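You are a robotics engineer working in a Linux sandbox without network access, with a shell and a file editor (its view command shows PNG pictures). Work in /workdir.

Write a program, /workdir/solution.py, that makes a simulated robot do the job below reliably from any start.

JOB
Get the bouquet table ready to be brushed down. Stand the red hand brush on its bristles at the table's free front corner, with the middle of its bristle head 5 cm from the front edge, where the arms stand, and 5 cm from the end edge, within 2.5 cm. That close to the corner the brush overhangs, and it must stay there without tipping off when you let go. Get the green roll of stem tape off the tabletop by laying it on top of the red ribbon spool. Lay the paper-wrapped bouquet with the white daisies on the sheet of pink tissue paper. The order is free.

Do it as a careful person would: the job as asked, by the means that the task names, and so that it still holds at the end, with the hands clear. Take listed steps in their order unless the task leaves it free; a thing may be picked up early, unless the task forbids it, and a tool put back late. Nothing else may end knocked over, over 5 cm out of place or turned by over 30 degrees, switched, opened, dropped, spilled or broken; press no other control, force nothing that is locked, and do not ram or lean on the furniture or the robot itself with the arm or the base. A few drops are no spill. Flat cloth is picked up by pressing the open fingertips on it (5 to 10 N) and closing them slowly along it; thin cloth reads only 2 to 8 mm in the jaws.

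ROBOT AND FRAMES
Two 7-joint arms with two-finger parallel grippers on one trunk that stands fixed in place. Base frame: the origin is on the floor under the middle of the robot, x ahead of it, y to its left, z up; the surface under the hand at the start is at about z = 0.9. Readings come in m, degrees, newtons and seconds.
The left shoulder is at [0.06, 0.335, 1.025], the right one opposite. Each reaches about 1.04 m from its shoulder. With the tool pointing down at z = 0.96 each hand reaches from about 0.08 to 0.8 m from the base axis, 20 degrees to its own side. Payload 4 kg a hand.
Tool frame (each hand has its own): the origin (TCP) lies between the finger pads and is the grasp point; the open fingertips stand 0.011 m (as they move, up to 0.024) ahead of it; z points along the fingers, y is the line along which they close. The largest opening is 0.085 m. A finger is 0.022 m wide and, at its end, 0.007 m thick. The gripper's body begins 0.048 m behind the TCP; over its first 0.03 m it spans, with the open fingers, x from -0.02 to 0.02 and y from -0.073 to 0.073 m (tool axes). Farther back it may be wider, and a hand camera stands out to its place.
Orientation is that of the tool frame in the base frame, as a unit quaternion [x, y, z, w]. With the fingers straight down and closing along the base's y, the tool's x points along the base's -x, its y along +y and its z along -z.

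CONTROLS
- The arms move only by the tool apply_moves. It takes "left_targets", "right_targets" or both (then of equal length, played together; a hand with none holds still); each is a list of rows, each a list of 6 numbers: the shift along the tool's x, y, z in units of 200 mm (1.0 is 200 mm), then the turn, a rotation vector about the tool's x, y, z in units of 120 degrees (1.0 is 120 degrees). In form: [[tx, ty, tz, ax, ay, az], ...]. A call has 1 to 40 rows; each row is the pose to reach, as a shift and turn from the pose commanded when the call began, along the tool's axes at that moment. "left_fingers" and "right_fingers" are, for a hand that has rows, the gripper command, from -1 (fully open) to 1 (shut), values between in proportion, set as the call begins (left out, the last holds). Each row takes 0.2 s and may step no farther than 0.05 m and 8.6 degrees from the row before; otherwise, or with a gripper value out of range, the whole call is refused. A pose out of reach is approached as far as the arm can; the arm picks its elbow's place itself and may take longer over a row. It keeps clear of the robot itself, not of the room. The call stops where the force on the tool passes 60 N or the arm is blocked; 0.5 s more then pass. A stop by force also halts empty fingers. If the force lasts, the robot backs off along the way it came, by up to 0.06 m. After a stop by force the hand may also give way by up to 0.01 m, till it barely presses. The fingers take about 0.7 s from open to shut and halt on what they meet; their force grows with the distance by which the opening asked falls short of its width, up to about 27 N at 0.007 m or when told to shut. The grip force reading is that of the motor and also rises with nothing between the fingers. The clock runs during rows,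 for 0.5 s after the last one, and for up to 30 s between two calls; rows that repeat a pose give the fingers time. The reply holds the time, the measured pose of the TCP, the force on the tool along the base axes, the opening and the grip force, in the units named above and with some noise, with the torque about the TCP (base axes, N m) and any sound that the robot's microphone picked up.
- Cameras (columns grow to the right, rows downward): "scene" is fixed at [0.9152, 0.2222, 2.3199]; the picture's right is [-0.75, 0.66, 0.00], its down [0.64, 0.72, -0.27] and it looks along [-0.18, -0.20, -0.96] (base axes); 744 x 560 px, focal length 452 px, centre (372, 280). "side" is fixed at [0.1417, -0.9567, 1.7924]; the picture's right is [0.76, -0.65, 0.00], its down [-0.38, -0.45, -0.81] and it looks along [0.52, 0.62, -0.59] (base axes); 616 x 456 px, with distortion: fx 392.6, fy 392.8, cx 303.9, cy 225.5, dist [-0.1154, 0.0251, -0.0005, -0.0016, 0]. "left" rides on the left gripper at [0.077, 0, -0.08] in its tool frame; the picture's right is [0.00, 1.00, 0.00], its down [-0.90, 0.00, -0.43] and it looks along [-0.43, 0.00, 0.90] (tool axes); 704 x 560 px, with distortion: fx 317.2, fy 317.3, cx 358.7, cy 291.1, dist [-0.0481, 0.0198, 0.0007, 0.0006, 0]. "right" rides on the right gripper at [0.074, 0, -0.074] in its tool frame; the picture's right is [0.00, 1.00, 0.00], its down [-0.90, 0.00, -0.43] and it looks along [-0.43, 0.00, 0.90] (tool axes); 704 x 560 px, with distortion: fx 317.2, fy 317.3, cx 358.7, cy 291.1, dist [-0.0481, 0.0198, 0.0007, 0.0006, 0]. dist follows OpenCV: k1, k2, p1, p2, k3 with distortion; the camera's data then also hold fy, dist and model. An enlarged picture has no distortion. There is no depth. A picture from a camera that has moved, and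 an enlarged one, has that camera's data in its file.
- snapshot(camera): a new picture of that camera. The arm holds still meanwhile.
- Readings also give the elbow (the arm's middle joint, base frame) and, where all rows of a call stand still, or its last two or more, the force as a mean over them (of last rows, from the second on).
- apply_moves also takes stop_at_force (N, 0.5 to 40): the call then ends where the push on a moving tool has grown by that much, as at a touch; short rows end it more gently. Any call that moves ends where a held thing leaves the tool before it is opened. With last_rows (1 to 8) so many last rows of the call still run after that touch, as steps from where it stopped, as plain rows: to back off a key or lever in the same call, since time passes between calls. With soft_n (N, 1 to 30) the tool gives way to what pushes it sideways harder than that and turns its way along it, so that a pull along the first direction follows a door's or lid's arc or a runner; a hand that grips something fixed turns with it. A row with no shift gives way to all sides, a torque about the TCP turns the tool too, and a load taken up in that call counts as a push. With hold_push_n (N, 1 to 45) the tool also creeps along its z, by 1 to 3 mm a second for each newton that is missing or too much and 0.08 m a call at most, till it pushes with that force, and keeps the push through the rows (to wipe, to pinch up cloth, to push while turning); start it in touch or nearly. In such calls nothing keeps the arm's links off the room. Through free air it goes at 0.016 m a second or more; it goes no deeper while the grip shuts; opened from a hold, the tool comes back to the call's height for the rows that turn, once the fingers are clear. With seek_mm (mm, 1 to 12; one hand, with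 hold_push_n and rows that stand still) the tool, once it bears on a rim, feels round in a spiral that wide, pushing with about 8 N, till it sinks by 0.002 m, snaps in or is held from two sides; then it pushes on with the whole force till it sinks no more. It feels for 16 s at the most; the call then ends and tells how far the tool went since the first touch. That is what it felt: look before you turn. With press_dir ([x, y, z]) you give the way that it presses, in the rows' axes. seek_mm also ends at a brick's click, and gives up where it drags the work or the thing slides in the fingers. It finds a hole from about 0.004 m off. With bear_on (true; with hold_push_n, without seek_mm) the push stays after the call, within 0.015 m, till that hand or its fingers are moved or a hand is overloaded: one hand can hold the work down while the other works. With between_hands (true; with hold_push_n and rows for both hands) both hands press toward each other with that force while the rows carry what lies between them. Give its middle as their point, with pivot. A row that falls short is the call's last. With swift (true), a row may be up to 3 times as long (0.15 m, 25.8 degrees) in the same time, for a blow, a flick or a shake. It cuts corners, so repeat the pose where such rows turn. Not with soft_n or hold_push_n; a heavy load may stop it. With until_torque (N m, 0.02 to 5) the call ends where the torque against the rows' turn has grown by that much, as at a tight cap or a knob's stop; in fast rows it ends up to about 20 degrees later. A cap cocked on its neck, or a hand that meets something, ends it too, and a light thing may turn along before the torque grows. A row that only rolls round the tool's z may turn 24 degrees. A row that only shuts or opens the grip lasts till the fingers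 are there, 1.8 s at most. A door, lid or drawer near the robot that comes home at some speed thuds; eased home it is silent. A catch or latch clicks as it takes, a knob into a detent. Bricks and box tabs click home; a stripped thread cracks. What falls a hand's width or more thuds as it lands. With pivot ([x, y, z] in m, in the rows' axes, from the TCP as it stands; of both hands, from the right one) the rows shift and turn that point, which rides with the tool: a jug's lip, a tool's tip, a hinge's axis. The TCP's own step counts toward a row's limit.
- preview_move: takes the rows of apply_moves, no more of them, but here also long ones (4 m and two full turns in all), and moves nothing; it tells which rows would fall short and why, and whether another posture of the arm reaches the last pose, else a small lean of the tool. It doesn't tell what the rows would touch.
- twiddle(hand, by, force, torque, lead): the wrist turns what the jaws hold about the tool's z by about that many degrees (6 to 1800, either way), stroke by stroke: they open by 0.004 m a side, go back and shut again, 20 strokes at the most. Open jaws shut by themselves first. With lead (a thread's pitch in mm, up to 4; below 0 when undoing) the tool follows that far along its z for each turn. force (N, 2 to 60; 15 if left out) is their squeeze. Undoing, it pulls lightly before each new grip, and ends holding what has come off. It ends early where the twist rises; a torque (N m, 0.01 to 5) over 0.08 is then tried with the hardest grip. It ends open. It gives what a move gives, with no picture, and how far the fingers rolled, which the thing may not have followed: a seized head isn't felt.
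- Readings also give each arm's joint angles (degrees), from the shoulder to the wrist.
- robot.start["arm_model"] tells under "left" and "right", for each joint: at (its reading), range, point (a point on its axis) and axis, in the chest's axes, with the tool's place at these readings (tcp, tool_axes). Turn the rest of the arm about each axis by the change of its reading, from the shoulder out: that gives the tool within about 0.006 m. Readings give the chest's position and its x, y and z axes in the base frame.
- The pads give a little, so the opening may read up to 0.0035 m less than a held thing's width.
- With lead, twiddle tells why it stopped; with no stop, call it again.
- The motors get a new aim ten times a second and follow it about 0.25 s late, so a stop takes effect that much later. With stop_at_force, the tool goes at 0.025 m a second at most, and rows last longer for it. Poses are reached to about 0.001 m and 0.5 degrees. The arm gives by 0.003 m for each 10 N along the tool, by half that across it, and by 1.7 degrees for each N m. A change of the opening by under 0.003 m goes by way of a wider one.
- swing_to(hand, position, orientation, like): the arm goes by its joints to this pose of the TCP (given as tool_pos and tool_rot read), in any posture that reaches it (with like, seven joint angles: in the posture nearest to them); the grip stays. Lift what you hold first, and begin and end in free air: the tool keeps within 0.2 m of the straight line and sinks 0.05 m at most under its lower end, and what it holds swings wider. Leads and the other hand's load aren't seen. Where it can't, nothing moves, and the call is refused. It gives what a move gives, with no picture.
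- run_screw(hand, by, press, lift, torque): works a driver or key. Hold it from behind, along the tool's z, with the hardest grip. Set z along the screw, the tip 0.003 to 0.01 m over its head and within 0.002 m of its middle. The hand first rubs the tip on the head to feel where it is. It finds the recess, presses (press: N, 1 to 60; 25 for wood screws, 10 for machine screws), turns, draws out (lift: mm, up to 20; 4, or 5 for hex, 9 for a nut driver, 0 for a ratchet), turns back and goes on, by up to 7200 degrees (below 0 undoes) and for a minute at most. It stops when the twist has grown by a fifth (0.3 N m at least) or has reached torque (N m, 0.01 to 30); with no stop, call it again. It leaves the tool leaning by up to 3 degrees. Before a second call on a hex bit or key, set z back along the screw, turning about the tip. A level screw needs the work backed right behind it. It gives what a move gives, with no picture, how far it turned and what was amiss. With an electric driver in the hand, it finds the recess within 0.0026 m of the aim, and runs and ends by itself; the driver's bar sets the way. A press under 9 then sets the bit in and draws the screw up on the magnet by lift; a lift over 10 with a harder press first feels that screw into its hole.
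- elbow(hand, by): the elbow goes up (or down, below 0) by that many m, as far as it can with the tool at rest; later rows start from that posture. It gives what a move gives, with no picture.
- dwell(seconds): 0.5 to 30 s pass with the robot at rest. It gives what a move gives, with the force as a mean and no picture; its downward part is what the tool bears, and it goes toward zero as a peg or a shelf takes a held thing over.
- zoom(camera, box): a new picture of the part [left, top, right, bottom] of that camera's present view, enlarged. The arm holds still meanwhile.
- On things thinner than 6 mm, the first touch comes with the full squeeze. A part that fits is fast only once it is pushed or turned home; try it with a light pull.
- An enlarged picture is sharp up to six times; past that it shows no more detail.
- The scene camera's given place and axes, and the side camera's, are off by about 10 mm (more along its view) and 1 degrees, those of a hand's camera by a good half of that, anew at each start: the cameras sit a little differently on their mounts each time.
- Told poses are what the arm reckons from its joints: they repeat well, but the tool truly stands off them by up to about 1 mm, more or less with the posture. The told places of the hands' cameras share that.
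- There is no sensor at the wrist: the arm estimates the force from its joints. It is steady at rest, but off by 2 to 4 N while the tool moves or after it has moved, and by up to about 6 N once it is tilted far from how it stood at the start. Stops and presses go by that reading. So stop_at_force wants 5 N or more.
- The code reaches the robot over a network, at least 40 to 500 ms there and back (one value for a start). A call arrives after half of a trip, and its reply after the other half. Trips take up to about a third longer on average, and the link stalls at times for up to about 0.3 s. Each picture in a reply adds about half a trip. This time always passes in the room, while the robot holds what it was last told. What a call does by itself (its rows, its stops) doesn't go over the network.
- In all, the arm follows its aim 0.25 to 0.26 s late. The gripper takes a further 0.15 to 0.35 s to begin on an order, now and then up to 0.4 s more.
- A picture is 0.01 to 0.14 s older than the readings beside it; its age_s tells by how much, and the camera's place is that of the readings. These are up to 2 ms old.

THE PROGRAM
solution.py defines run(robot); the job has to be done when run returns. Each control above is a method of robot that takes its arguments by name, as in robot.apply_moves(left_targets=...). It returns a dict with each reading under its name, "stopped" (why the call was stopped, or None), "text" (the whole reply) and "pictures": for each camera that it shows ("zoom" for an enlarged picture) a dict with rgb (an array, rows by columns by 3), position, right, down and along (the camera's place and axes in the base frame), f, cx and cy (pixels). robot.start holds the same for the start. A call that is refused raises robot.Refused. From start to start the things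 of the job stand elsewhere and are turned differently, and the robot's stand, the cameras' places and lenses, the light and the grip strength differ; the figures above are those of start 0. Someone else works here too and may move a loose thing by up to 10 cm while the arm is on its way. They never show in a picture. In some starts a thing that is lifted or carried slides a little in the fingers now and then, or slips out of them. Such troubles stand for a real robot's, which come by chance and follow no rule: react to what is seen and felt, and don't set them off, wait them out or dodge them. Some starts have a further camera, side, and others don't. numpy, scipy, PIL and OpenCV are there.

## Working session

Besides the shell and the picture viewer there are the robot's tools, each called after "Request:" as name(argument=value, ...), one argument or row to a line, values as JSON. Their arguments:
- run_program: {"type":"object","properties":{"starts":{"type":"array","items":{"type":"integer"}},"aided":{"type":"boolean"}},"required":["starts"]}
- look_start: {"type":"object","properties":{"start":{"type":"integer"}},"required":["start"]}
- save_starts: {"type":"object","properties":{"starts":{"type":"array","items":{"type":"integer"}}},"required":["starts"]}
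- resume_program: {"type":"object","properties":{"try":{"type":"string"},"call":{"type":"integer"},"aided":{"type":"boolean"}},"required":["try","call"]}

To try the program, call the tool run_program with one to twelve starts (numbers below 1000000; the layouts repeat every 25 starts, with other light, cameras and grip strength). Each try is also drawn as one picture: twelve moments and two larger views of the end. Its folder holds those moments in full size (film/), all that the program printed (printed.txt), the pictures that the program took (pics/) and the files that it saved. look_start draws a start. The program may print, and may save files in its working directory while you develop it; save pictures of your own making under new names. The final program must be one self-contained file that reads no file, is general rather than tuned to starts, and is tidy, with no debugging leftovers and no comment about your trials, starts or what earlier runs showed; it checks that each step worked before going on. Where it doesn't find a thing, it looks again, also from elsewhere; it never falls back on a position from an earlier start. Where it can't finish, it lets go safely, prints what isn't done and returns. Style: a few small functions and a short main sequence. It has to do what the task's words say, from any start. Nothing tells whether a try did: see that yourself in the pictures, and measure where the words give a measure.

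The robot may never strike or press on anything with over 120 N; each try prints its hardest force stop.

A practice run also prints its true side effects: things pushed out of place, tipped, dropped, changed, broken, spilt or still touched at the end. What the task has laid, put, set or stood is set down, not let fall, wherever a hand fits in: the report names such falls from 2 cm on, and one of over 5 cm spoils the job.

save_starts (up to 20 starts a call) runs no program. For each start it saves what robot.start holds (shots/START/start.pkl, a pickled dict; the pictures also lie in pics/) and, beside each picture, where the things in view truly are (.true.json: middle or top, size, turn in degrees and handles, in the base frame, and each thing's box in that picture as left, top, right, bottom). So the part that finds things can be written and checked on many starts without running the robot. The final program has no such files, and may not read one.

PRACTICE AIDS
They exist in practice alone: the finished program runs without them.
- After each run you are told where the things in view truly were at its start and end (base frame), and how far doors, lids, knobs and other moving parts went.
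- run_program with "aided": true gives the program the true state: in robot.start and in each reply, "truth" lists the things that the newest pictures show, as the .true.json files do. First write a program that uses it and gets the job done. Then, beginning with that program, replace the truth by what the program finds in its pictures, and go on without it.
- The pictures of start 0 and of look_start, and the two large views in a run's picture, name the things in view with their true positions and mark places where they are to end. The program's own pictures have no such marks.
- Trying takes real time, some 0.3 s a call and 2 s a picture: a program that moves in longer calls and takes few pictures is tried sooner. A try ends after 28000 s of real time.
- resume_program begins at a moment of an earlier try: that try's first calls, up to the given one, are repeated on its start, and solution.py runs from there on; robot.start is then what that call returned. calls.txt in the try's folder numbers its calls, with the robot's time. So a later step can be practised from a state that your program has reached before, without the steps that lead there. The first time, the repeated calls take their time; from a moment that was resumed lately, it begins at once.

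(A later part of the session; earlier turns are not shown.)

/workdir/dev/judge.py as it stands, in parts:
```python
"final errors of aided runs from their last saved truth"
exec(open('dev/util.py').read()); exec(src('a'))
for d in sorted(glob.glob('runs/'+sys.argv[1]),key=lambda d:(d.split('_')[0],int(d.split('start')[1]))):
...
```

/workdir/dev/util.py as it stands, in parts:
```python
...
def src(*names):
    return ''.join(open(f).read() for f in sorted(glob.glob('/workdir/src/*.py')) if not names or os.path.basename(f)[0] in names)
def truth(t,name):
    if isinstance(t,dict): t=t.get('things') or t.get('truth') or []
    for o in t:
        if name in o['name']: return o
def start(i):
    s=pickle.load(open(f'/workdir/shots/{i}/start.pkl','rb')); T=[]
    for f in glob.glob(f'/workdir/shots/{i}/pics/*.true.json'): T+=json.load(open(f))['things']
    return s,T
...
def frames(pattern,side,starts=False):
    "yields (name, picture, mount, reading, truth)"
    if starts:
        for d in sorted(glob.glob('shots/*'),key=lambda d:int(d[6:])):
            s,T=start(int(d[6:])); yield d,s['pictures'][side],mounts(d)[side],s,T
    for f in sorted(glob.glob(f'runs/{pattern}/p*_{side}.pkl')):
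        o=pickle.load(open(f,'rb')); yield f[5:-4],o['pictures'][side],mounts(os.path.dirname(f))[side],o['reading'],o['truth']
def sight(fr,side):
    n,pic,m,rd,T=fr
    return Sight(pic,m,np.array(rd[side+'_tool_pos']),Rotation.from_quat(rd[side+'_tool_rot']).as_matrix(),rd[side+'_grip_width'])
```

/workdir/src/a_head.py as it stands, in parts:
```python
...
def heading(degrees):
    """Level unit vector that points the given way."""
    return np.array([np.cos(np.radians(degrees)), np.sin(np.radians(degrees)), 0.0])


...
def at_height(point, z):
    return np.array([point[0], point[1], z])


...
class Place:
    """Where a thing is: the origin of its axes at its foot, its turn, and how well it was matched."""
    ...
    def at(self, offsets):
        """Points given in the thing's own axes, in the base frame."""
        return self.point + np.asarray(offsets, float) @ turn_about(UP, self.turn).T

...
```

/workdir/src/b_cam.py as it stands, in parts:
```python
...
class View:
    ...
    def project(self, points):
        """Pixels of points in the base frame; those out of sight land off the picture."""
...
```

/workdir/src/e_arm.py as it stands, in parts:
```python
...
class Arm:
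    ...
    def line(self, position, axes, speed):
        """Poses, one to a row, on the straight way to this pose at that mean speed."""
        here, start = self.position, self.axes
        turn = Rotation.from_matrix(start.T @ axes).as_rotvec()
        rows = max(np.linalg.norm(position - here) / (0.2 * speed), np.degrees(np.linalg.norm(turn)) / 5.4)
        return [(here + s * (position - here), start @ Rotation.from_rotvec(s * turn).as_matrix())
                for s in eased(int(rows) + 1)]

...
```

View /tmp/o.png

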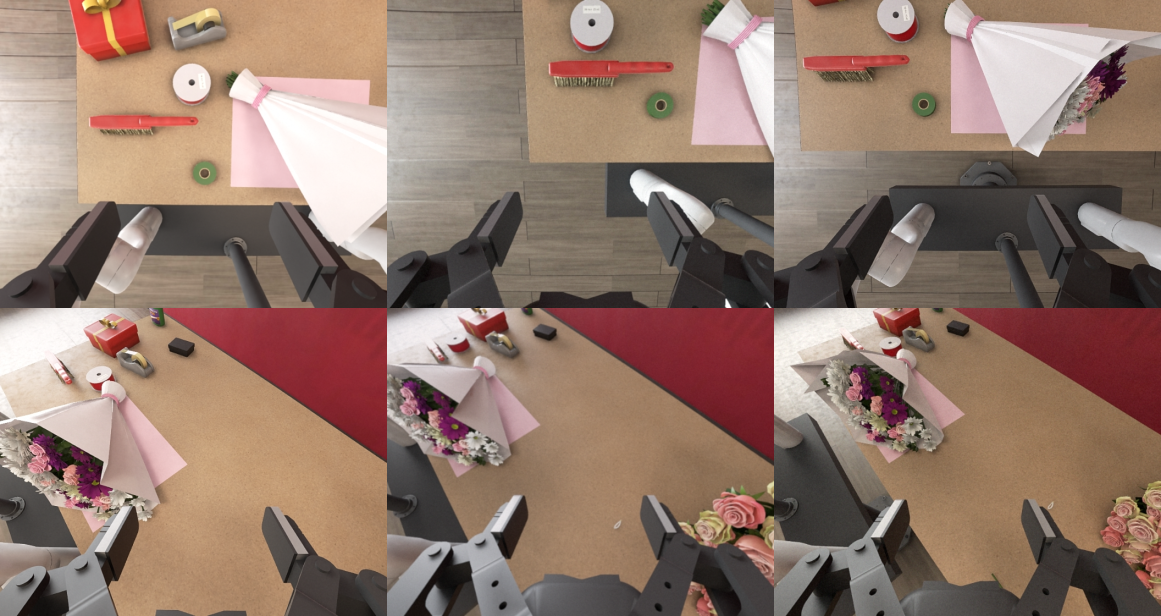

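```bash
cd /workdir && cat > /tmp/t3.py <<'E'
exec(open('dev/util.py').read()); exec(src('a','b','c'))
ims=[]
for fr in frames('007_start12','left'):
    if fr[0][-9:-5] in('p028','p032','p015'):
        s=sight(fr,'left'); b=truth(fr[4],'brush'); print(b)
        P=Place(at_height(b['centre'],.9)+.063*heading(b['yaw']),b['yaw'])
        u=np.arange(-.23,.10,.0003); v=np.arange(-.05,.05,.0003)
        g=np.stack(np.meshgrid(u,v),-1); g=np.dstack([g,np.full(g.shape[:2],.022 if b['tilt']>50 else .066)])
        im=cv2.remap(s.rgb,s.project(P.at(g)).astype(np.float32),None,cv2.INTER_CUBIC)
        for k in range(-22,10,2): x=int((k/100+.23)/.0003); cv2.line(im,(x,0),(x,400),(0,0,255) if k%10==0 else (90,90,90),1); cv2.putText(im,str(k),(x+2,12),0,.4,(0,0,0))
        for k in range(-4,5): y=int((k/100+.05)/.0003); cv2.line(im,(0,y),(1200,y),(0,0,255) if k==0 else (90,90,90),1); cv2.putText(im,str(k),(2,y-2),0,.4,(0,0,0))
        ims.append(im)
cv2.imwrite('/tmp/o.png',np.vstack(ims[:2])[...,::-1])
E
python3 /tmp/t3.py; python3 - <<'E'
import pickle,numpy as np
np.set_printoptions(precision=3,suppress=True)
m=pickle.load(open('/workdir/shots/0/start.pkl','rb'))['arm_model']['left']
print(np.array(m['point'])-m['tcp'])
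E
```

```text
{'name': 'hand brush', 'centre': [0.39, 0.289, 0.939], 'size': [0.284, 0.036, 0.078], 'yaw': 90.0, 'tilt': 0, 'foot_top_z': [0.9, 0.978], 'handles': [[0.39, 0.204, 0.963]]}
{'name': 'hand brush', 'centre': [0.351, 0.346, 0.918], 'size': [0.284, 0.036, 0.078], 'yaw': 122.0, 'tilt': 90, 'foot_top_z': [0.9, 0.936], 'handles': [[0.417, 0.286, 0.918]]}
{'name': 'hand brush', 'centre': [0.351, 0.346, 0.918], 'size': [0.284, 0.036, 0.078], 'yaw': 122.0, 'tilt': 90, 'foot_top_z': [0.9, 0.936], 'handles': [[0.417, 0.286, 0.918]]}
[[-0.344 -0.103 -0.249]
 [-0.344 -0.098 -0.12 ]
 [-0.323 -0.091  0.089]
 [-0.299 -0.097  0.298]
 [-0.1   -0.035  0.305]
 [-0.     0.     0.309]
 [-0.    -0.     0.142]]
```

View /tmp/o.png

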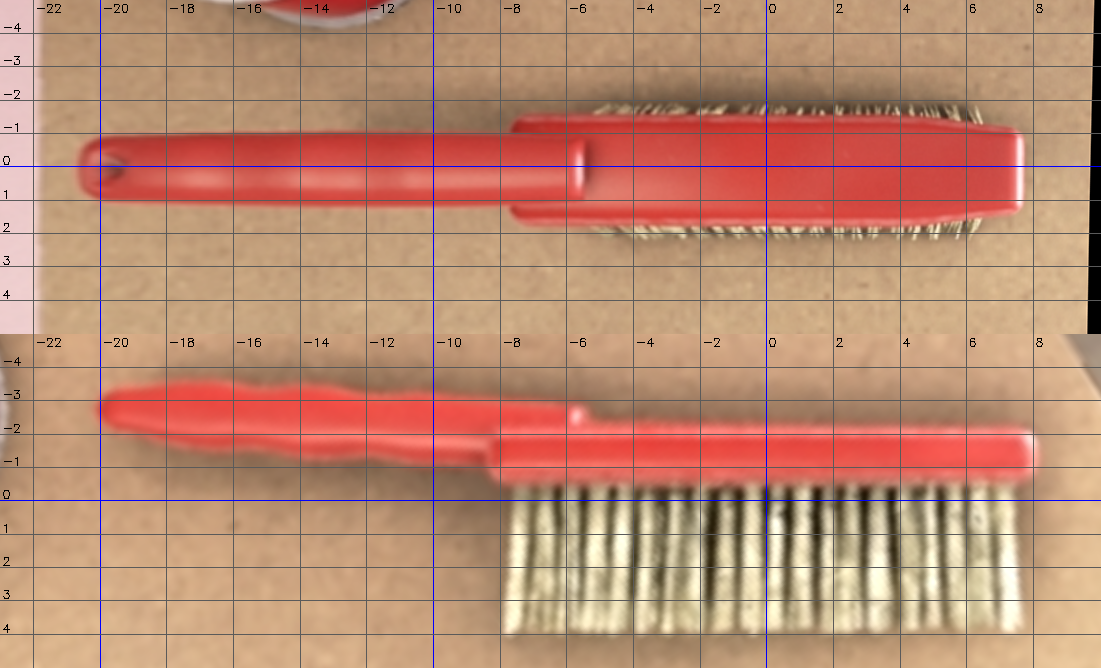

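```bash
cd /workdir && ls . src dev && wc -l src/*.py && cat src/a_head.py src/b_cam.py src/c_find.py
```

```text
.:
__pycache__
dev
pics
runs
shots
solution.py
src
start0

dev:
blooms.pkl
build.sh
cache
cal.py
cal2.py
chk.py
col.py
e1.py
e2.py
e3.py
e4.py
fing.py
fitb.py
ik.py
judge.py
lg.sh
lib0.py
meas.py
montage.py
pnp.pkl
show.py
spy.py
sub.py
tb.py
tflat.py
tri.py
util.py

src:
a_head.py
b_cam.py
c_find.py
d_bouq.py
e_arm.py
f_room.py
g_hand.py
h_job.py
   89 src/a_head.py
  140 src/b_cam.py
  109 src/c_find.py
   64 src/d_bouq.py
  104 src/e_arm.py
   46 src/f_room.py
   90 src/g_hand.py
  145 src/h_job.py
  787 total
"""Get the bouquet table ready: brush at the corner, tape on the spool, bouquet on the tissue.

Everything is found with the hand cameras. The left arm handles the brush and the tape, the right
arm the bouquet. Lengths are in m and angles in degrees, in the base frame unless said otherwise.
"""
from contextlib import contextmanager
from dataclasses import dataclass, replace

import cv2
import numpy as np
from scipy import ndimage
from scipy.optimize import least_squares
from scipy.spatial.transform import Rotation

TABLE_Z = 0.9
UP = np.array([0.0, 0.0, 1.0])


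class Trouble(Exception):
    """A step did not go as planned."""


# ---------------------------------------------------------------- geometry

def unit(vector):
    vector = np.asarray(vector, float)
    return vector / np.linalg.norm(vector, axis=-1, keepdims=True)


def heading(degrees):
    """Level unit vector that points the given way."""
    return np.array([np.cos(np.radians(degrees)), np.sin(np.radians(degrees)), 0.0])


def bearing(vector):
    return float(np.degrees(np.arctan2(vector[1], vector[0])))


def wrapped(degrees):
    return (degrees + 180.0) % 360.0 - 180.0


def turn_about(axis, degrees):
    return Rotation.from_rotvec(unit(axis) * degrees, degrees=True).as_matrix()


def at_height(point, z):
    return np.array([point[0], point[1], z])


def level_distance(a, b):
    return np.linalg.norm(a[..., :2] - b[..., :2], axis=-1)


def grid(*axes):
    """All combinations of the given values, one to a row."""
    return np.stack(np.meshgrid(*axes, indexing="ij"), axis=-1).reshape(-1, len(axes))


def ramp(values, zero_at, one_at):
    return np.clip((values - zero_at) / (one_at - zero_at), 0.0, 1.0)


def eased(count):
    """So many shares of a way, from just above 0 to 1, with a gentle start and end."""
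    s = np.arange(1, count + 1) / count
    return s * s * (3 - 2 * s)


def tool_axes(fingers, camera_side):
    """Tool orientation from the way the fingers point and the side the camera is on."""
    z = unit(fingers)
    x = unit(camera_side - z * np.dot(camera_side, z))
    return np.column_stack([x, np.cross(z, x), z])


@dataclass
class Place:
    """Where a thing is: the origin of its axes at its foot, its turn, and how well it was matched."""
    point: np.ndarray
    turn: float = 0.0
    score: float = 0.0

    def at(self, offsets):
        """Points given in the thing's own axes, in the base frame."""
        return self.point + np.asarray(offsets, float) @ turn_about(UP, self.turn).T

    def shifted(self, offset):
        return Place(self.at(offset), self.turn)


# ---------------------------------------------------------------- hand cameras

FULL_OPENING = 0.085
WOOD_TONE = np.array([0.19, 0.22, 5.1])  # the tabletop: log(R/G), log(G/B), log(R)

# The outline of an open finger pad as the hand camera sees it: line segments in the tool frame.
PAD_OUTLINE = np.array([
    [[0.0110, 0.0490, 0.0015], [0.0110, 0.0490, 0.0065]],
    [[0.0095, 0.0480, 0.0095], [0.0095, 0.0440, 0.0095]],
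    [[0.0065, 0.0425, 0.0110], [-0.0065, 0.0425, 0.0110]],
    [[-0.0110, 0.0426, 0.0060], [-0.0110, 0.0426, -0.0090]],
    [[-0.0110, 0.0426, -0.0110], [-0.0110, 0.0426, -0.0245]],
    [[-0.0107, 0.0434, -0.0262], [-0.0107, 0.0446, -0.0262]],
])
# What hides the view (tool frame): a finger's pad and links, measured from its tip, and the palm.
FINGER_HULLS = np.array([
    [[0.012, -0.001, 0.002], [-0.012, -0.001, 0.002], [0.012, 0.012, 0.002],
     [-0.012, -0.001, -0.040], [0.012, 0.016, -0.040]],
    [[-0.012, -0.001, -0.038], [0.016, 0.008, -0.034], [0.016, 0.040, -0.038],
     [0.016, 0.090, -0.075], [-0.020, -0.001, -0.070]],
])
PALM_HULL = np.array([[-0.008, 0.12, -0.016], [-0.008, -0.12, -0.016],
                      [-0.008, 0.12, -0.07], [-0.008, -0.12, -0.07]])


def fingertip_lead(opening):
    """How far the fingertips stand ahead of the TCP; they swing forward on their links as they shut."""
    return float(np.sqrt(0.057 ** 2 - (opening / 2 - 0.0055) ** 2) - 0.0325)


class View:
    """A picture with its camera model; `mount` is the camera's offset from its told place."""

    def __init__(self, picture, mount=np.zeros(6)):
        told_axes = np.array([picture["right"], picture["down"], picture["along"]], float)
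        self.eye = np.asarray(picture["position"], float) + mount[:3] @ told_axes
        self.axes = Rotation.from_rotvec(mount[3:]).as_matrix() @ told_axes
        self.focal = np.array([picture["f"], picture.get("fy", picture["f"])])
        self.centre = np.array([picture["cx"], picture["cy"]])
        self.distortion = np.array(picture.get("dist", np.zeros(5)), float)
        self.rgb = picture["rgb"]

    def project(self, points):
        """Pixels of points in the base frame; those out of sight land off the picture."""
        local = (np.asarray(points, float) - self.eye) @ self.axes.T
        depth = np.maximum(local[..., 2], 1e-6)
        x, y = np.clip(local[..., 0] / depth, -1.5, 1.5), np.clip(local[..., 1] / depth, -1.5, 1.5)
        k1, k2, p1, p2, k3 = self.distortion
        r2 = x * x + y * y
        radial = 1 + r2 * (k1 + r2 * (k2 + r2 * k3))
        bent = np.stack([x * radial + 2 * p1 * x * y + p2 * (r2 + 2 * x * x),
                         y * radial + 2 * p2 * x * y + p1 * (r2 + 2 * y * y)], axis=-1)
        return bent * self.focal + self.centre


class Sight(View):
    """A hand camera's picture, sorted into colours; each is a map from 0 (not that colour) to 1."""

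    def __init__(self, picture, mount, position, axes, opening):
        super().__init__(picture, mount)
        self.clear = np.ones(self.rgb.shape[:2], np.float32)
        finger = FINGER_HULLS + [0.0, opening / 2, fingertip_lead(opening)]
        for part in (*finger, *finger * [1, -1, 1], PALM_HULL):
            pixels = self.project(part @ axes.T + position).astype(np.int32)
            cv2.fillConvexPoly(self.clear, cv2.convexHull(pixels), 0.0)

        r, g, b = cv2.split(np.log(cv2.GaussianBlur(self.rgb.astype(np.float32), (0, 0), 1.0) + 8))
        light = np.maximum(r, g)
        redness, warmth, light = self.balanced(np.dstack([r - g, g - b, light]))
        red = ramp(redness, 0.35, 0.7)
        tissue = ramp(redness - warmth, 0.07, 0.15) * ramp(light, -0.7, -0.35) * (1 - red)
        wood = ramp(redness + warmth, 0.23, 0.33) * ramp(warmth, 0.08, 0.14) * (1 - red)
        purple = ramp(redness, 0.3, 0.5) * ramp(warmth + 0.5 * redness, 0.1, -0.05)
        self.colours = {
            "red": red,
            "tissue": tissue,
            "purple": purple,
            "tabletop": np.maximum(wood, tissue),
            "green": ramp(redness, 0.08, -0.08) * ramp(warmth, 0.05, 0.15),
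            "white": ramp(redness + warmth, 0.3, 0.15) * ramp(light, -0.7, -0.35) * (1 - tissue),
            "pink": ramp(redness, 0.26, 0.38) * ramp(redness, 1.2, 0.95) * (1 - purple),
            "pale": ramp(redness, 0.17, 0.1) * ramp(light, -1.1, -0.7),
        }

    def balanced(self, tones):
        """Take out the camera's colour cast and exposure, judged by the tabletop where that shows."""
        some = tones[self.clear > 0][::7]
        some = some[some[:, 2] > WOOD_TONE[2] - 0.8]
        wood = WOOD_TONE
        for reach in (0.09, 0.07, 0.05):
            alike = np.linalg.norm(some[:, :2] - wood[:2], axis=1) < reach
            if alike.sum() > 1000:
                wood = np.median(some[alike], axis=0)
        return cv2.split((tones - wood + [WOOD_TONE[0], WOOD_TONE[1], 0.0]).astype(np.float32))

    def shows(self, points):
        return bool(np.all(sample(self.clear, self.project(points)) > 0.5))


def sample(image, pixels):
    return ndimage.map_coordinates(image, [pixels[..., 1], pixels[..., 0]], order=1)


def pad_outline(position, axes):
    """Points on the outlines of both open pads, and a short step along the outline from each."""
    segments = np.concatenate([PAD_OUTLINE, PAD_OUTLINE[:, ::-1] * [1, -1, 1]]) @ axes.T + position
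    spans = segments[:, 1] - segments[:, 0]
    points = segments[:, :1] + np.linspace(0, 1, 6)[:, None] * spans[:, None]
    return points.reshape(-1, 3), np.repeat(unit(spans) * 1e-4, 6, axis=0)


def fit_mount(picture, position, axes):
    """Where a hand camera truly sits, from the open pads in its picture; and the share that fits."""
    points, steps = pad_outline(position, axes)
    told = View(picture)
    light = cv2.GaussianBlur(told.rgb.max(axis=2).astype(np.float32), (0, 0), 0.8)
    outward = unit(told.project(points + steps) - told.project(points))[:, ::-1] * [-1, 1]

    across = np.arange(-0.015, 0.0151, 0.0012)
    shifts = grid(across, across, np.arange(-0.032, 0.0321, 0.002))
    pixels = told.project(points - (shifts @ told.axes)[:, None])
    inside, outside = sample(light, pixels - 4 * outward), sample(light, pixels + 4 * outward)
    contrast = np.clip(np.log((outside + 10) / (inside + 10)), -0.4, 0.4).sum(axis=1)
    mount = np.r_[shifts[contrast.argmax()], 0.0, 0.0, 0.0]

    spread = np.array([0.005, 0.005, 0.015, 0.003, 0.003, 0.006])
    for reach in (7, 4):
        scans = View(picture, mount).project(points)[:, None] \
            + np.arange(-reach, reach, 0.25)[:, None] * outward[:, None]
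        profile = sample(light, scans)
        edges = scans[np.arange(len(points)), (profile[:, 6:] - profile[:, :-6]).argmax(axis=1) + 3]

        def misfit(trial):
            return ((View(picture, trial).project(points) - edges) * outward).sum(axis=1)

        mount = least_squares(lambda trial: np.r_[misfit(trial), trial / spread], mount,
                              loss="soft_l1", x_scale=spread).x
    return mount, float(np.mean(np.abs(misfit(mount)) < 1.2))


# ---------------------------------------------------------------- finding level shapes

SPOOL_HEIGHT = 0.04


@dataclass
class Shape:
    """A level outline of one colour, in a thing's own axes."""
    colour: str
    cover: str  # the colour of what may lie over it and hide a part
    height: float  # over the thing's foot
    depth: object  # depth(x, y): how far a point lies inside the outline
    radius: float
    edge: float  # the width of the bands inside and outside the outline that are compared
    least_score: float
    turns: range = range(1)
    landmarks: tuple = ((0, 0),)  # a match counts only if these points are in the picture


def box_depth(x, y, first, last, half_width):
    return np.minimum(np.minimum(x - first, last - x), half_width - np.abs(y))


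# The brush's axes: from under the middle of its bristle head, x away from the handle.
BRUSH = Shape(
    "red", cover="", height=0.062, radius=0.207, edge=0.005, least_score=0.75,
    depth=lambda x, y: np.maximum(box_depth(x, y, -0.081, 0.076, 0.0175), box_depth(x, y, -0.207, 0.0, 0.012)),
    turns=range(0, 360, 5), landmarks=((0.06, 0), (-0.09, 0)))
TAPE = Shape(
    "green", cover="red", height=0.01, radius=0.033, edge=0.004, least_score=0.5,
    depth=lambda x, y: 0.0095 - np.abs(np.hypot(x, y) - 0.024),
    landmarks=((0.02, 0), (-0.02, 0), (0, 0.02), (0, -0.02)))
SPOOL = Shape(
    "white", cover="green", height=SPOOL_HEIGHT, radius=0.05, edge=0.005, least_score=0.62,
    depth=lambda x, y: 0.05 - np.hypot(x, y))
TISSUE = Shape(
    "tissue", cover="white", height=0.0, radius=0.26, edge=0.012, least_score=0.6,
    depth=lambda x, y: box_depth(x, y, -0.2, 0.2, 0.16),
    turns=range(0, 180, 5), landmarks=((0.2, 0), (-0.2, 0), (0, 0.16), (0, -0.16)))
CORNER = Shape(
    "tabletop", cover="red", height=0.0, radius=0.22, edge=0.01, least_score=0.8,
    depth=lambda x, y: np.minimum(x, -y),
    turns=range(-15, 16, 5), landmarks=((-0.02, -0.02), (0.02, 0.02)))


def best_match(sight, shape, foot, turns, middle, half_span, cell):
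    """Slide the outline over a top view of its colour and return where it fits best."""
    ticks = np.arange(-half_span, half_span, cell)
    ground = grid(middle[0] + ticks, middle[1] + ticks, [foot]).reshape(len(ticks), len(ticks), 3)
    pixels = sight.project(ground + shape.height * UP).astype(np.float32)
    uncovered = sight.clear * (1 - sight.colours.get(shape.cover, 0))
    clear = cv2.remap(uncovered, pixels, None, cv2.INTER_LINEAR)
    evidence = (2 * cv2.remap(sight.colours[shape.colour], pixels, None, cv2.INTER_LINEAR) - 1) * clear

    half = int((shape.radius + 3 * shape.edge) / cell)
    x, y = np.mgrid[-half:half + 1, -half:half + 1] * cell
    best = Place(at_height(middle, foot), score=-1.0)
    for turn in turns:
        c, s, _ = heading(turn)
        depth = shape.depth(c * x + s * y, c * y - s * x) / shape.edge
        weight = (depth * np.exp(-depth ** 2 / 2)).astype(np.float32)
        score = 0.0
        for sign in (1, -1):
            band = np.maximum(sign * weight, 0)
            agrees, seen = (cv2.filter2D(image, -1, band / band.sum(), borderType=cv2.BORDER_CONSTANT)
                            for image in (sign * evidence, clear))
            score = score + 0.5 * agrees / np.maximum(seen, 0.6)
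        peak = np.unravel_index(score.argmax(), score.shape)
        if score[peak] > best.score:
            best = Place(ground[peak], float(wrapped(turn)), float(score[peak]))
    return best


def find_shape(sight, shape, foot=TABLE_Z):
    """The shape's place, searched coarsely and then finely; None if it isn't in sight."""
    cell = 0.8 * shape.edge
    half_span = min(0.7, 0.1 + shape.radius + 1.3 * (sight.eye[2] - foot - shape.height))
    rough = best_match(sight, shape, foot, shape.turns, sight.eye, half_span, cell)
    turns = rough.turn + np.arange(-3.0, 3.1) if len(shape.turns) > 1 else shape.turns
    place = best_match(sight, shape, foot, turns, rough.point, shape.radius + 6 * shape.edge, cell / 4)
    in_sight = sight.shows(place.at([(x, y, shape.height) for x, y in shape.landmarks]))
    return place if in_sight and place.score >= shape.least_score else None


def find_brush(sight):
    return find_shape(sight, BRUSH)


def find_spool(sight):
    return find_shape(sight, SPOOL)


def find_tissue(sight):
    return find_shape(sight, TISSUE)


def find_corner(sight):
    return find_shape(sight, CORNER)


def find_tape(sight):
    """The roll of tape, be it on the spool or on the table."""
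    spool = find_spool(sight)
    raised = spool and find_shape(sight, TAPE, TABLE_Z + SPOOL_HEIGHT)
    if raised and level_distance(raised.point, spool.point) < SPOOL.radius:
        return raised
    return find_shape(sight, TAPE)
```

```bash
cd /workdir && cat src/d_bouq.py src/e_arm.py src/f_room.py
```

```text
# ---------------------------------------------------------------- finding the bouquet

# The bouquet's axes: from the table under its middle, x toward the stems, z up.
# Its most telling blooms, by colour, as balls (x, y, z, radius):
BLOOMS = {
    "purple": [(-0.141, -0.056, 0.188, 0.016), (-0.172, -0.052, 0.166, 0.015),
               (-0.180, -0.066, 0.130, 0.023), (-0.130, 0.004, 0.209, 0.016),
               (-0.152, 0.003, 0.172, 0.017)],
    "pink": [(-0.140, 0.021, 0.200, 0.013), (-0.154, 0.027, 0.184, 0.010),
             (-0.155, 0.041, 0.164, 0.015), (-0.161, -0.018, 0.148, 0.013),
             (-0.170, -0.009, 0.134, 0.012), (-0.199, -0.053, 0.031, 0.012),
             (-0.203, -0.038, 0.068, 0.012), (-0.205, 0.021, 0.055, 0.008),
             (-0.211, 0.044, 0.041, 0.010)],
    "pale": [(-0.126, 0.055, 0.216, 0.020), (-0.144, 0.076, 0.181, 0.020),
             (-0.176, 0.080, 0.161, 0.021), (-0.190, -0.008, 0.082, 0.018),
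             (-0.205, -0.102, 0.121, 0.012)],
}
ANCHOR_BLOOM = np.array(BLOOMS["purple"][1][:3])
LEAST_BOUQUET_SCORE = 0.55


def bloom_share(sight, anchors, rotation, colours, pattern):
    """For each anchor: the share of the probes in sight, a pattern of them on each bloom, that show its colour."""
    agreeing, in_sight = [], []
    for colour in colours:
        balls = np.array(BLOOMS[colour])[:, None]
        probes = (balls[..., :3] - ANCHOR_BLOOM) @ rotation.T + balls[..., 3:] * pattern
        pixels = sight.project(anchors[:, None] + probes.reshape(-1, 3))
        in_sight.append(sample(sight.clear, pixels))
        agreeing.append(sample(sight.colours[colour], pixels) * in_sight[-1])
    return np.hstack(agreeing).mean(axis=1) / np.maximum(np.hstack(in_sight).mean(axis=1), 0.35)


def bouquet_fits(sight, anchors, turn):
    """How well the blooms match for each of these places of the anchor bloom, at one turn."""
    gaze = unit(anchors.mean(axis=0) - sight.eye)
    across = unit(np.cross(gaze, sight.axes[1]))
    circle = np.array([turn_about(gaze, angle) @ across for angle in range(0, 360, 45)])
    fit = 1.0
    for colours in (["purple"], ["pink", "pale"]):
        on, beside = (bloom_share(sight, anchors, turn_about(UP, turn), colours, pattern)
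                      for pattern in (np.r_[0.35 * circle[::2], 0.8 * circle], 1.3 * circle))
        fit = fit * np.sqrt(np.maximum(on - 0.35 * beside, 0.02))
    return fit


def find_bouquet(sight):
    """The wrapped bouquet lying on the table, by the pattern of its blooms; None if it isn't there."""
    ticks = np.arange(-1.0, 1.0, 0.008)
    anchors = grid(sight.eye[0] + ticks, sight.eye[1] + ticks, [TABLE_Z + ANCHOR_BLOOM[2]])
    anchors = anchors[sample(sight.colours["purple"] * sight.clear, sight.project(anchors)) > 0.5]
    if not len(anchors):
        return None
    turns = np.arange(-180.0, 180.0, 8.0)
    for step in (0.004, 0.002, 0.001, 0.0):
        fits = np.array([bouquet_fits(sight, anchors, turn) for turn in turns])
        which_turn, which_anchor = np.unravel_index(fits.argmax(), fits.shape)
        turn, anchor = turns[which_turn], anchors[which_anchor]
        near = np.arange(-4, 5) * step
        turns, anchors = turn + 750 * near, anchor + grid(near, near, [0.0])
    place = Place(anchor - turn_about(UP, turn) @ ANCHOR_BLOOM, float(wrapped(turn)), float(fits.max()))
    return place if place.score >= LEAST_BOUQUET_SCORE else None


# ---------------------------------------------------------------- arms

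FREE_AIR_Z = 1.18  # above everything on the table
RIGHT_SHOULDER = np.array([0.06, -0.335, 1.025])
TOUCH_N = 7


class Arm:
    """One arm with its gripper and hand camera, driven in the base frame."""

    def __init__(self, robot, side):
        self.robot, self.side = robot, side
        self.reading = robot.start
        self.mount, self.mount_fit = np.zeros(6), 0.0
        picture = robot.start["pictures"][side]
        self.camera_offset = self.axes.T @ (View(picture).eye - self.position)
        self.calibrate(picture)

    @property
    def position(self):
        return np.array(self.reading[f"{self.side}_tool_pos"], float)

    @property
    def axes(self):
        return Rotation.from_quat(self.reading[f"{self.side}_tool_rot"]).as_matrix()

    @property
    def width(self):
        return self.reading[f"{self.side}_grip_width"]

    def calibrate(self, picture):
        if self.mount_fit < 0.85 and self.width > FULL_OPENING - 0.001:
            mount, fit = fit_mount(picture, self.position, self.axes)
            if fit > max(self.mount_fit, 0.5):
                self.mount, self.mount_fit = mount, fit

    def look(self):
        picture = self.robot.snapshot(camera=self.side)["pictures"][self.side]
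        self.calibrate(picture)
        return Sight(picture, self.mount, self.position, self.axes, self.width)

    def set_opening(self, width):
        if abs(width - self.width) > 0.002:
            self.reading = self.robot.apply_moves(**{f"{self.side}_targets": [[0.0] * 6] * 2,
                                                     f"{self.side}_fingers": 1 - 2 * width / FULL_OPENING})

    def line(self, position, axes, speed):
        """Poses, one to a row, on the straight way to this pose at that mean speed."""
        here, start = self.position, self.axes
        turn = Rotation.from_matrix(start.T @ axes).as_rotvec()
        rows = max(np.linalg.norm(position - here) / (0.2 * speed), np.degrees(np.linalg.norm(turn)) / 5.4)
        return [(here + s * (position - here), start @ Rotation.from_rotvec(s * turn).as_matrix())
                for s in eased(int(rows) + 1)]

    def play(self, poses, **options):
        """Go through the poses; gives the reason if the robot stopped on the way."""
        for first in range(0, len(poses), 40):
            here, start = self.position, self.axes
            options[f"{self.side}_targets"] = [
                np.r_[start.T @ (position - here) / 0.2,
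                      Rotation.from_matrix(start.T @ axes).as_rotvec(degrees=True) / 120].tolist()
                for position, axes in poses[first:first + 40]]
            self.reading = self.robot.apply_moves(**options)
            if self.reading["stopped"]:
                break
        return self.reading["stopped"]

    def follow(self, poses):
        """Go through the poses and make sure that the last one is reached."""
        stopped = self.play(poses)
        if stopped or np.linalg.norm(self.position - poses[-1][0]) > 0.01:
            raise Trouble(stopped or f"the {self.side} hand does not reach that far")

    def move(self, position, axes, speed=0.12):
        self.follow(self.line(position, axes, speed))

    def feel(self, position, axes):
        """Creep toward a pose; True if the hand, or what it holds, touches something first."""
        return bool(self.play(self.line(position, axes, speed=0.014), stop_at_force=TOUCH_N))

    def withdraw(self, distance):
        self.play(self.line(self.position - distance * self.axes[:, 2], self.axes, speed=0.07))

    def swing(self, position, axes):
        """Go through free air to a pose, ending with the elbow up and the wrist clear of its limits."""
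        if np.linalg.norm(position - self.position) < 0.005:
            return
        if self.position[2] < FREE_AIR_Z:
            self.play(self.line(at_height(self.position, FREE_AIR_Z), self.axes, speed=0.12))
        mirror = np.array([1, 1 if self.side == "right" else -1, 1])
        outward = bearing(mirror * position - RIGHT_SHOULDER)
        posture = [outward, 10, 0, 80, 0, 90, wrapped(bearing(mirror * axes[:, 0]) - outward)]
        self.reading = self.robot.swing_to(hand=self.side, position=position.tolist(), like=posture,
                                           orientation=Rotation.from_matrix(axes).as_quat().tolist())

    def aim(self, eye, target):
        """Bring the camera to `eye`, with `target` amid the clear part of its picture."""
        gaze = np.subtract(target, eye)
        axes = tool_axes(gaze, at_height(gaze, 0.0))
        axes = turn_about(axes[:, 1], 9) @ axes
        self.swing(eye - axes @ self.camera_offset, axes)
        self.set_opening(FULL_OPENING)


# ---------------------------------------------------------------- keeping clear

# The room that things take up, as upright cylinders in their own axes: x, y, bottom, height, radius.
BULK = {
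    "brush": [(x, 0, 0, 0.065, 0.02) for x in np.arange(-0.06, 0.07, 0.02)]
    + [(x, 0, 0.05, 0.028, 0.014) for x in np.arange(-0.195, -0.07, 0.015)],
    "tape": [(0, 0, 0, 0.013, 0.033)],
    "spool": [(0, 0, 0, SPOOL_HEIGHT, 0.05)],
    "bouquet": [(-0.12, 0, 0, 0.26, 0.14), (-0.12, 0, 0.07, 0.13, 0.2), (0.03, 0, 0, 0.18, 0.11),
                (0.13, 0, 0, 0.11, 0.06), (0.21, 0, 0, 0.08, 0.04)],
}
# The open hand round the tape, its camera toward x: fingertips, links, body and camera.
HAND_ROUND_TAPE = ([(0, y, 0, 0.04, 0.012) for y in (-0.044, 0.044)]
                   + [(0, y, 0.04, 0.03, 0.016) for y in (-0.055, 0.055)]
                   + [(0, y, 0.066, 0.1, 0.022) for y in (-0.055, -0.028, 0, 0.028, 0.055)]
                   + [(x, 0, 0.085, 0.1, 0.025) for x in (0.035, 0.07)])


def cylinders(place, bulk):
    """A thing's bulk in the base frame."""
    bulk = np.array(bulk, float)
    return np.c_[place.at(bulk[:, :3]), bulk[:, 3:]]


def obstacles(table, but):
    """The bulk of all that was found on the table but the one thing."""
    return np.vstack([np.empty((0, 5))] + [cylinders(table[name], bulk) for name, bulk in BULK.items()
                                           if name in table and name != but])


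def spacing(own, others):
    """For each pair of cylinders: the level gap, and how far the other's top is above the own bottom."""
    own = own[:, None]
    return level_distance(own, others) - own[..., 4] - others[:, 4], others[:, 2] + others[:, 3] - own[..., 2]


def roomiest(places, bulk, others, plenty, headroom=0.004):
    """The first of these places with plenty of room, or else the one with most; None if none is free."""
    def room(place):
        gaps, overlaps = spacing(cylinders(place, bulk), others)
        return gaps[overlaps > -headroom].min(initial=plenty)

    best = max(places, key=room)
    return best if room(best) > 0 else None
```

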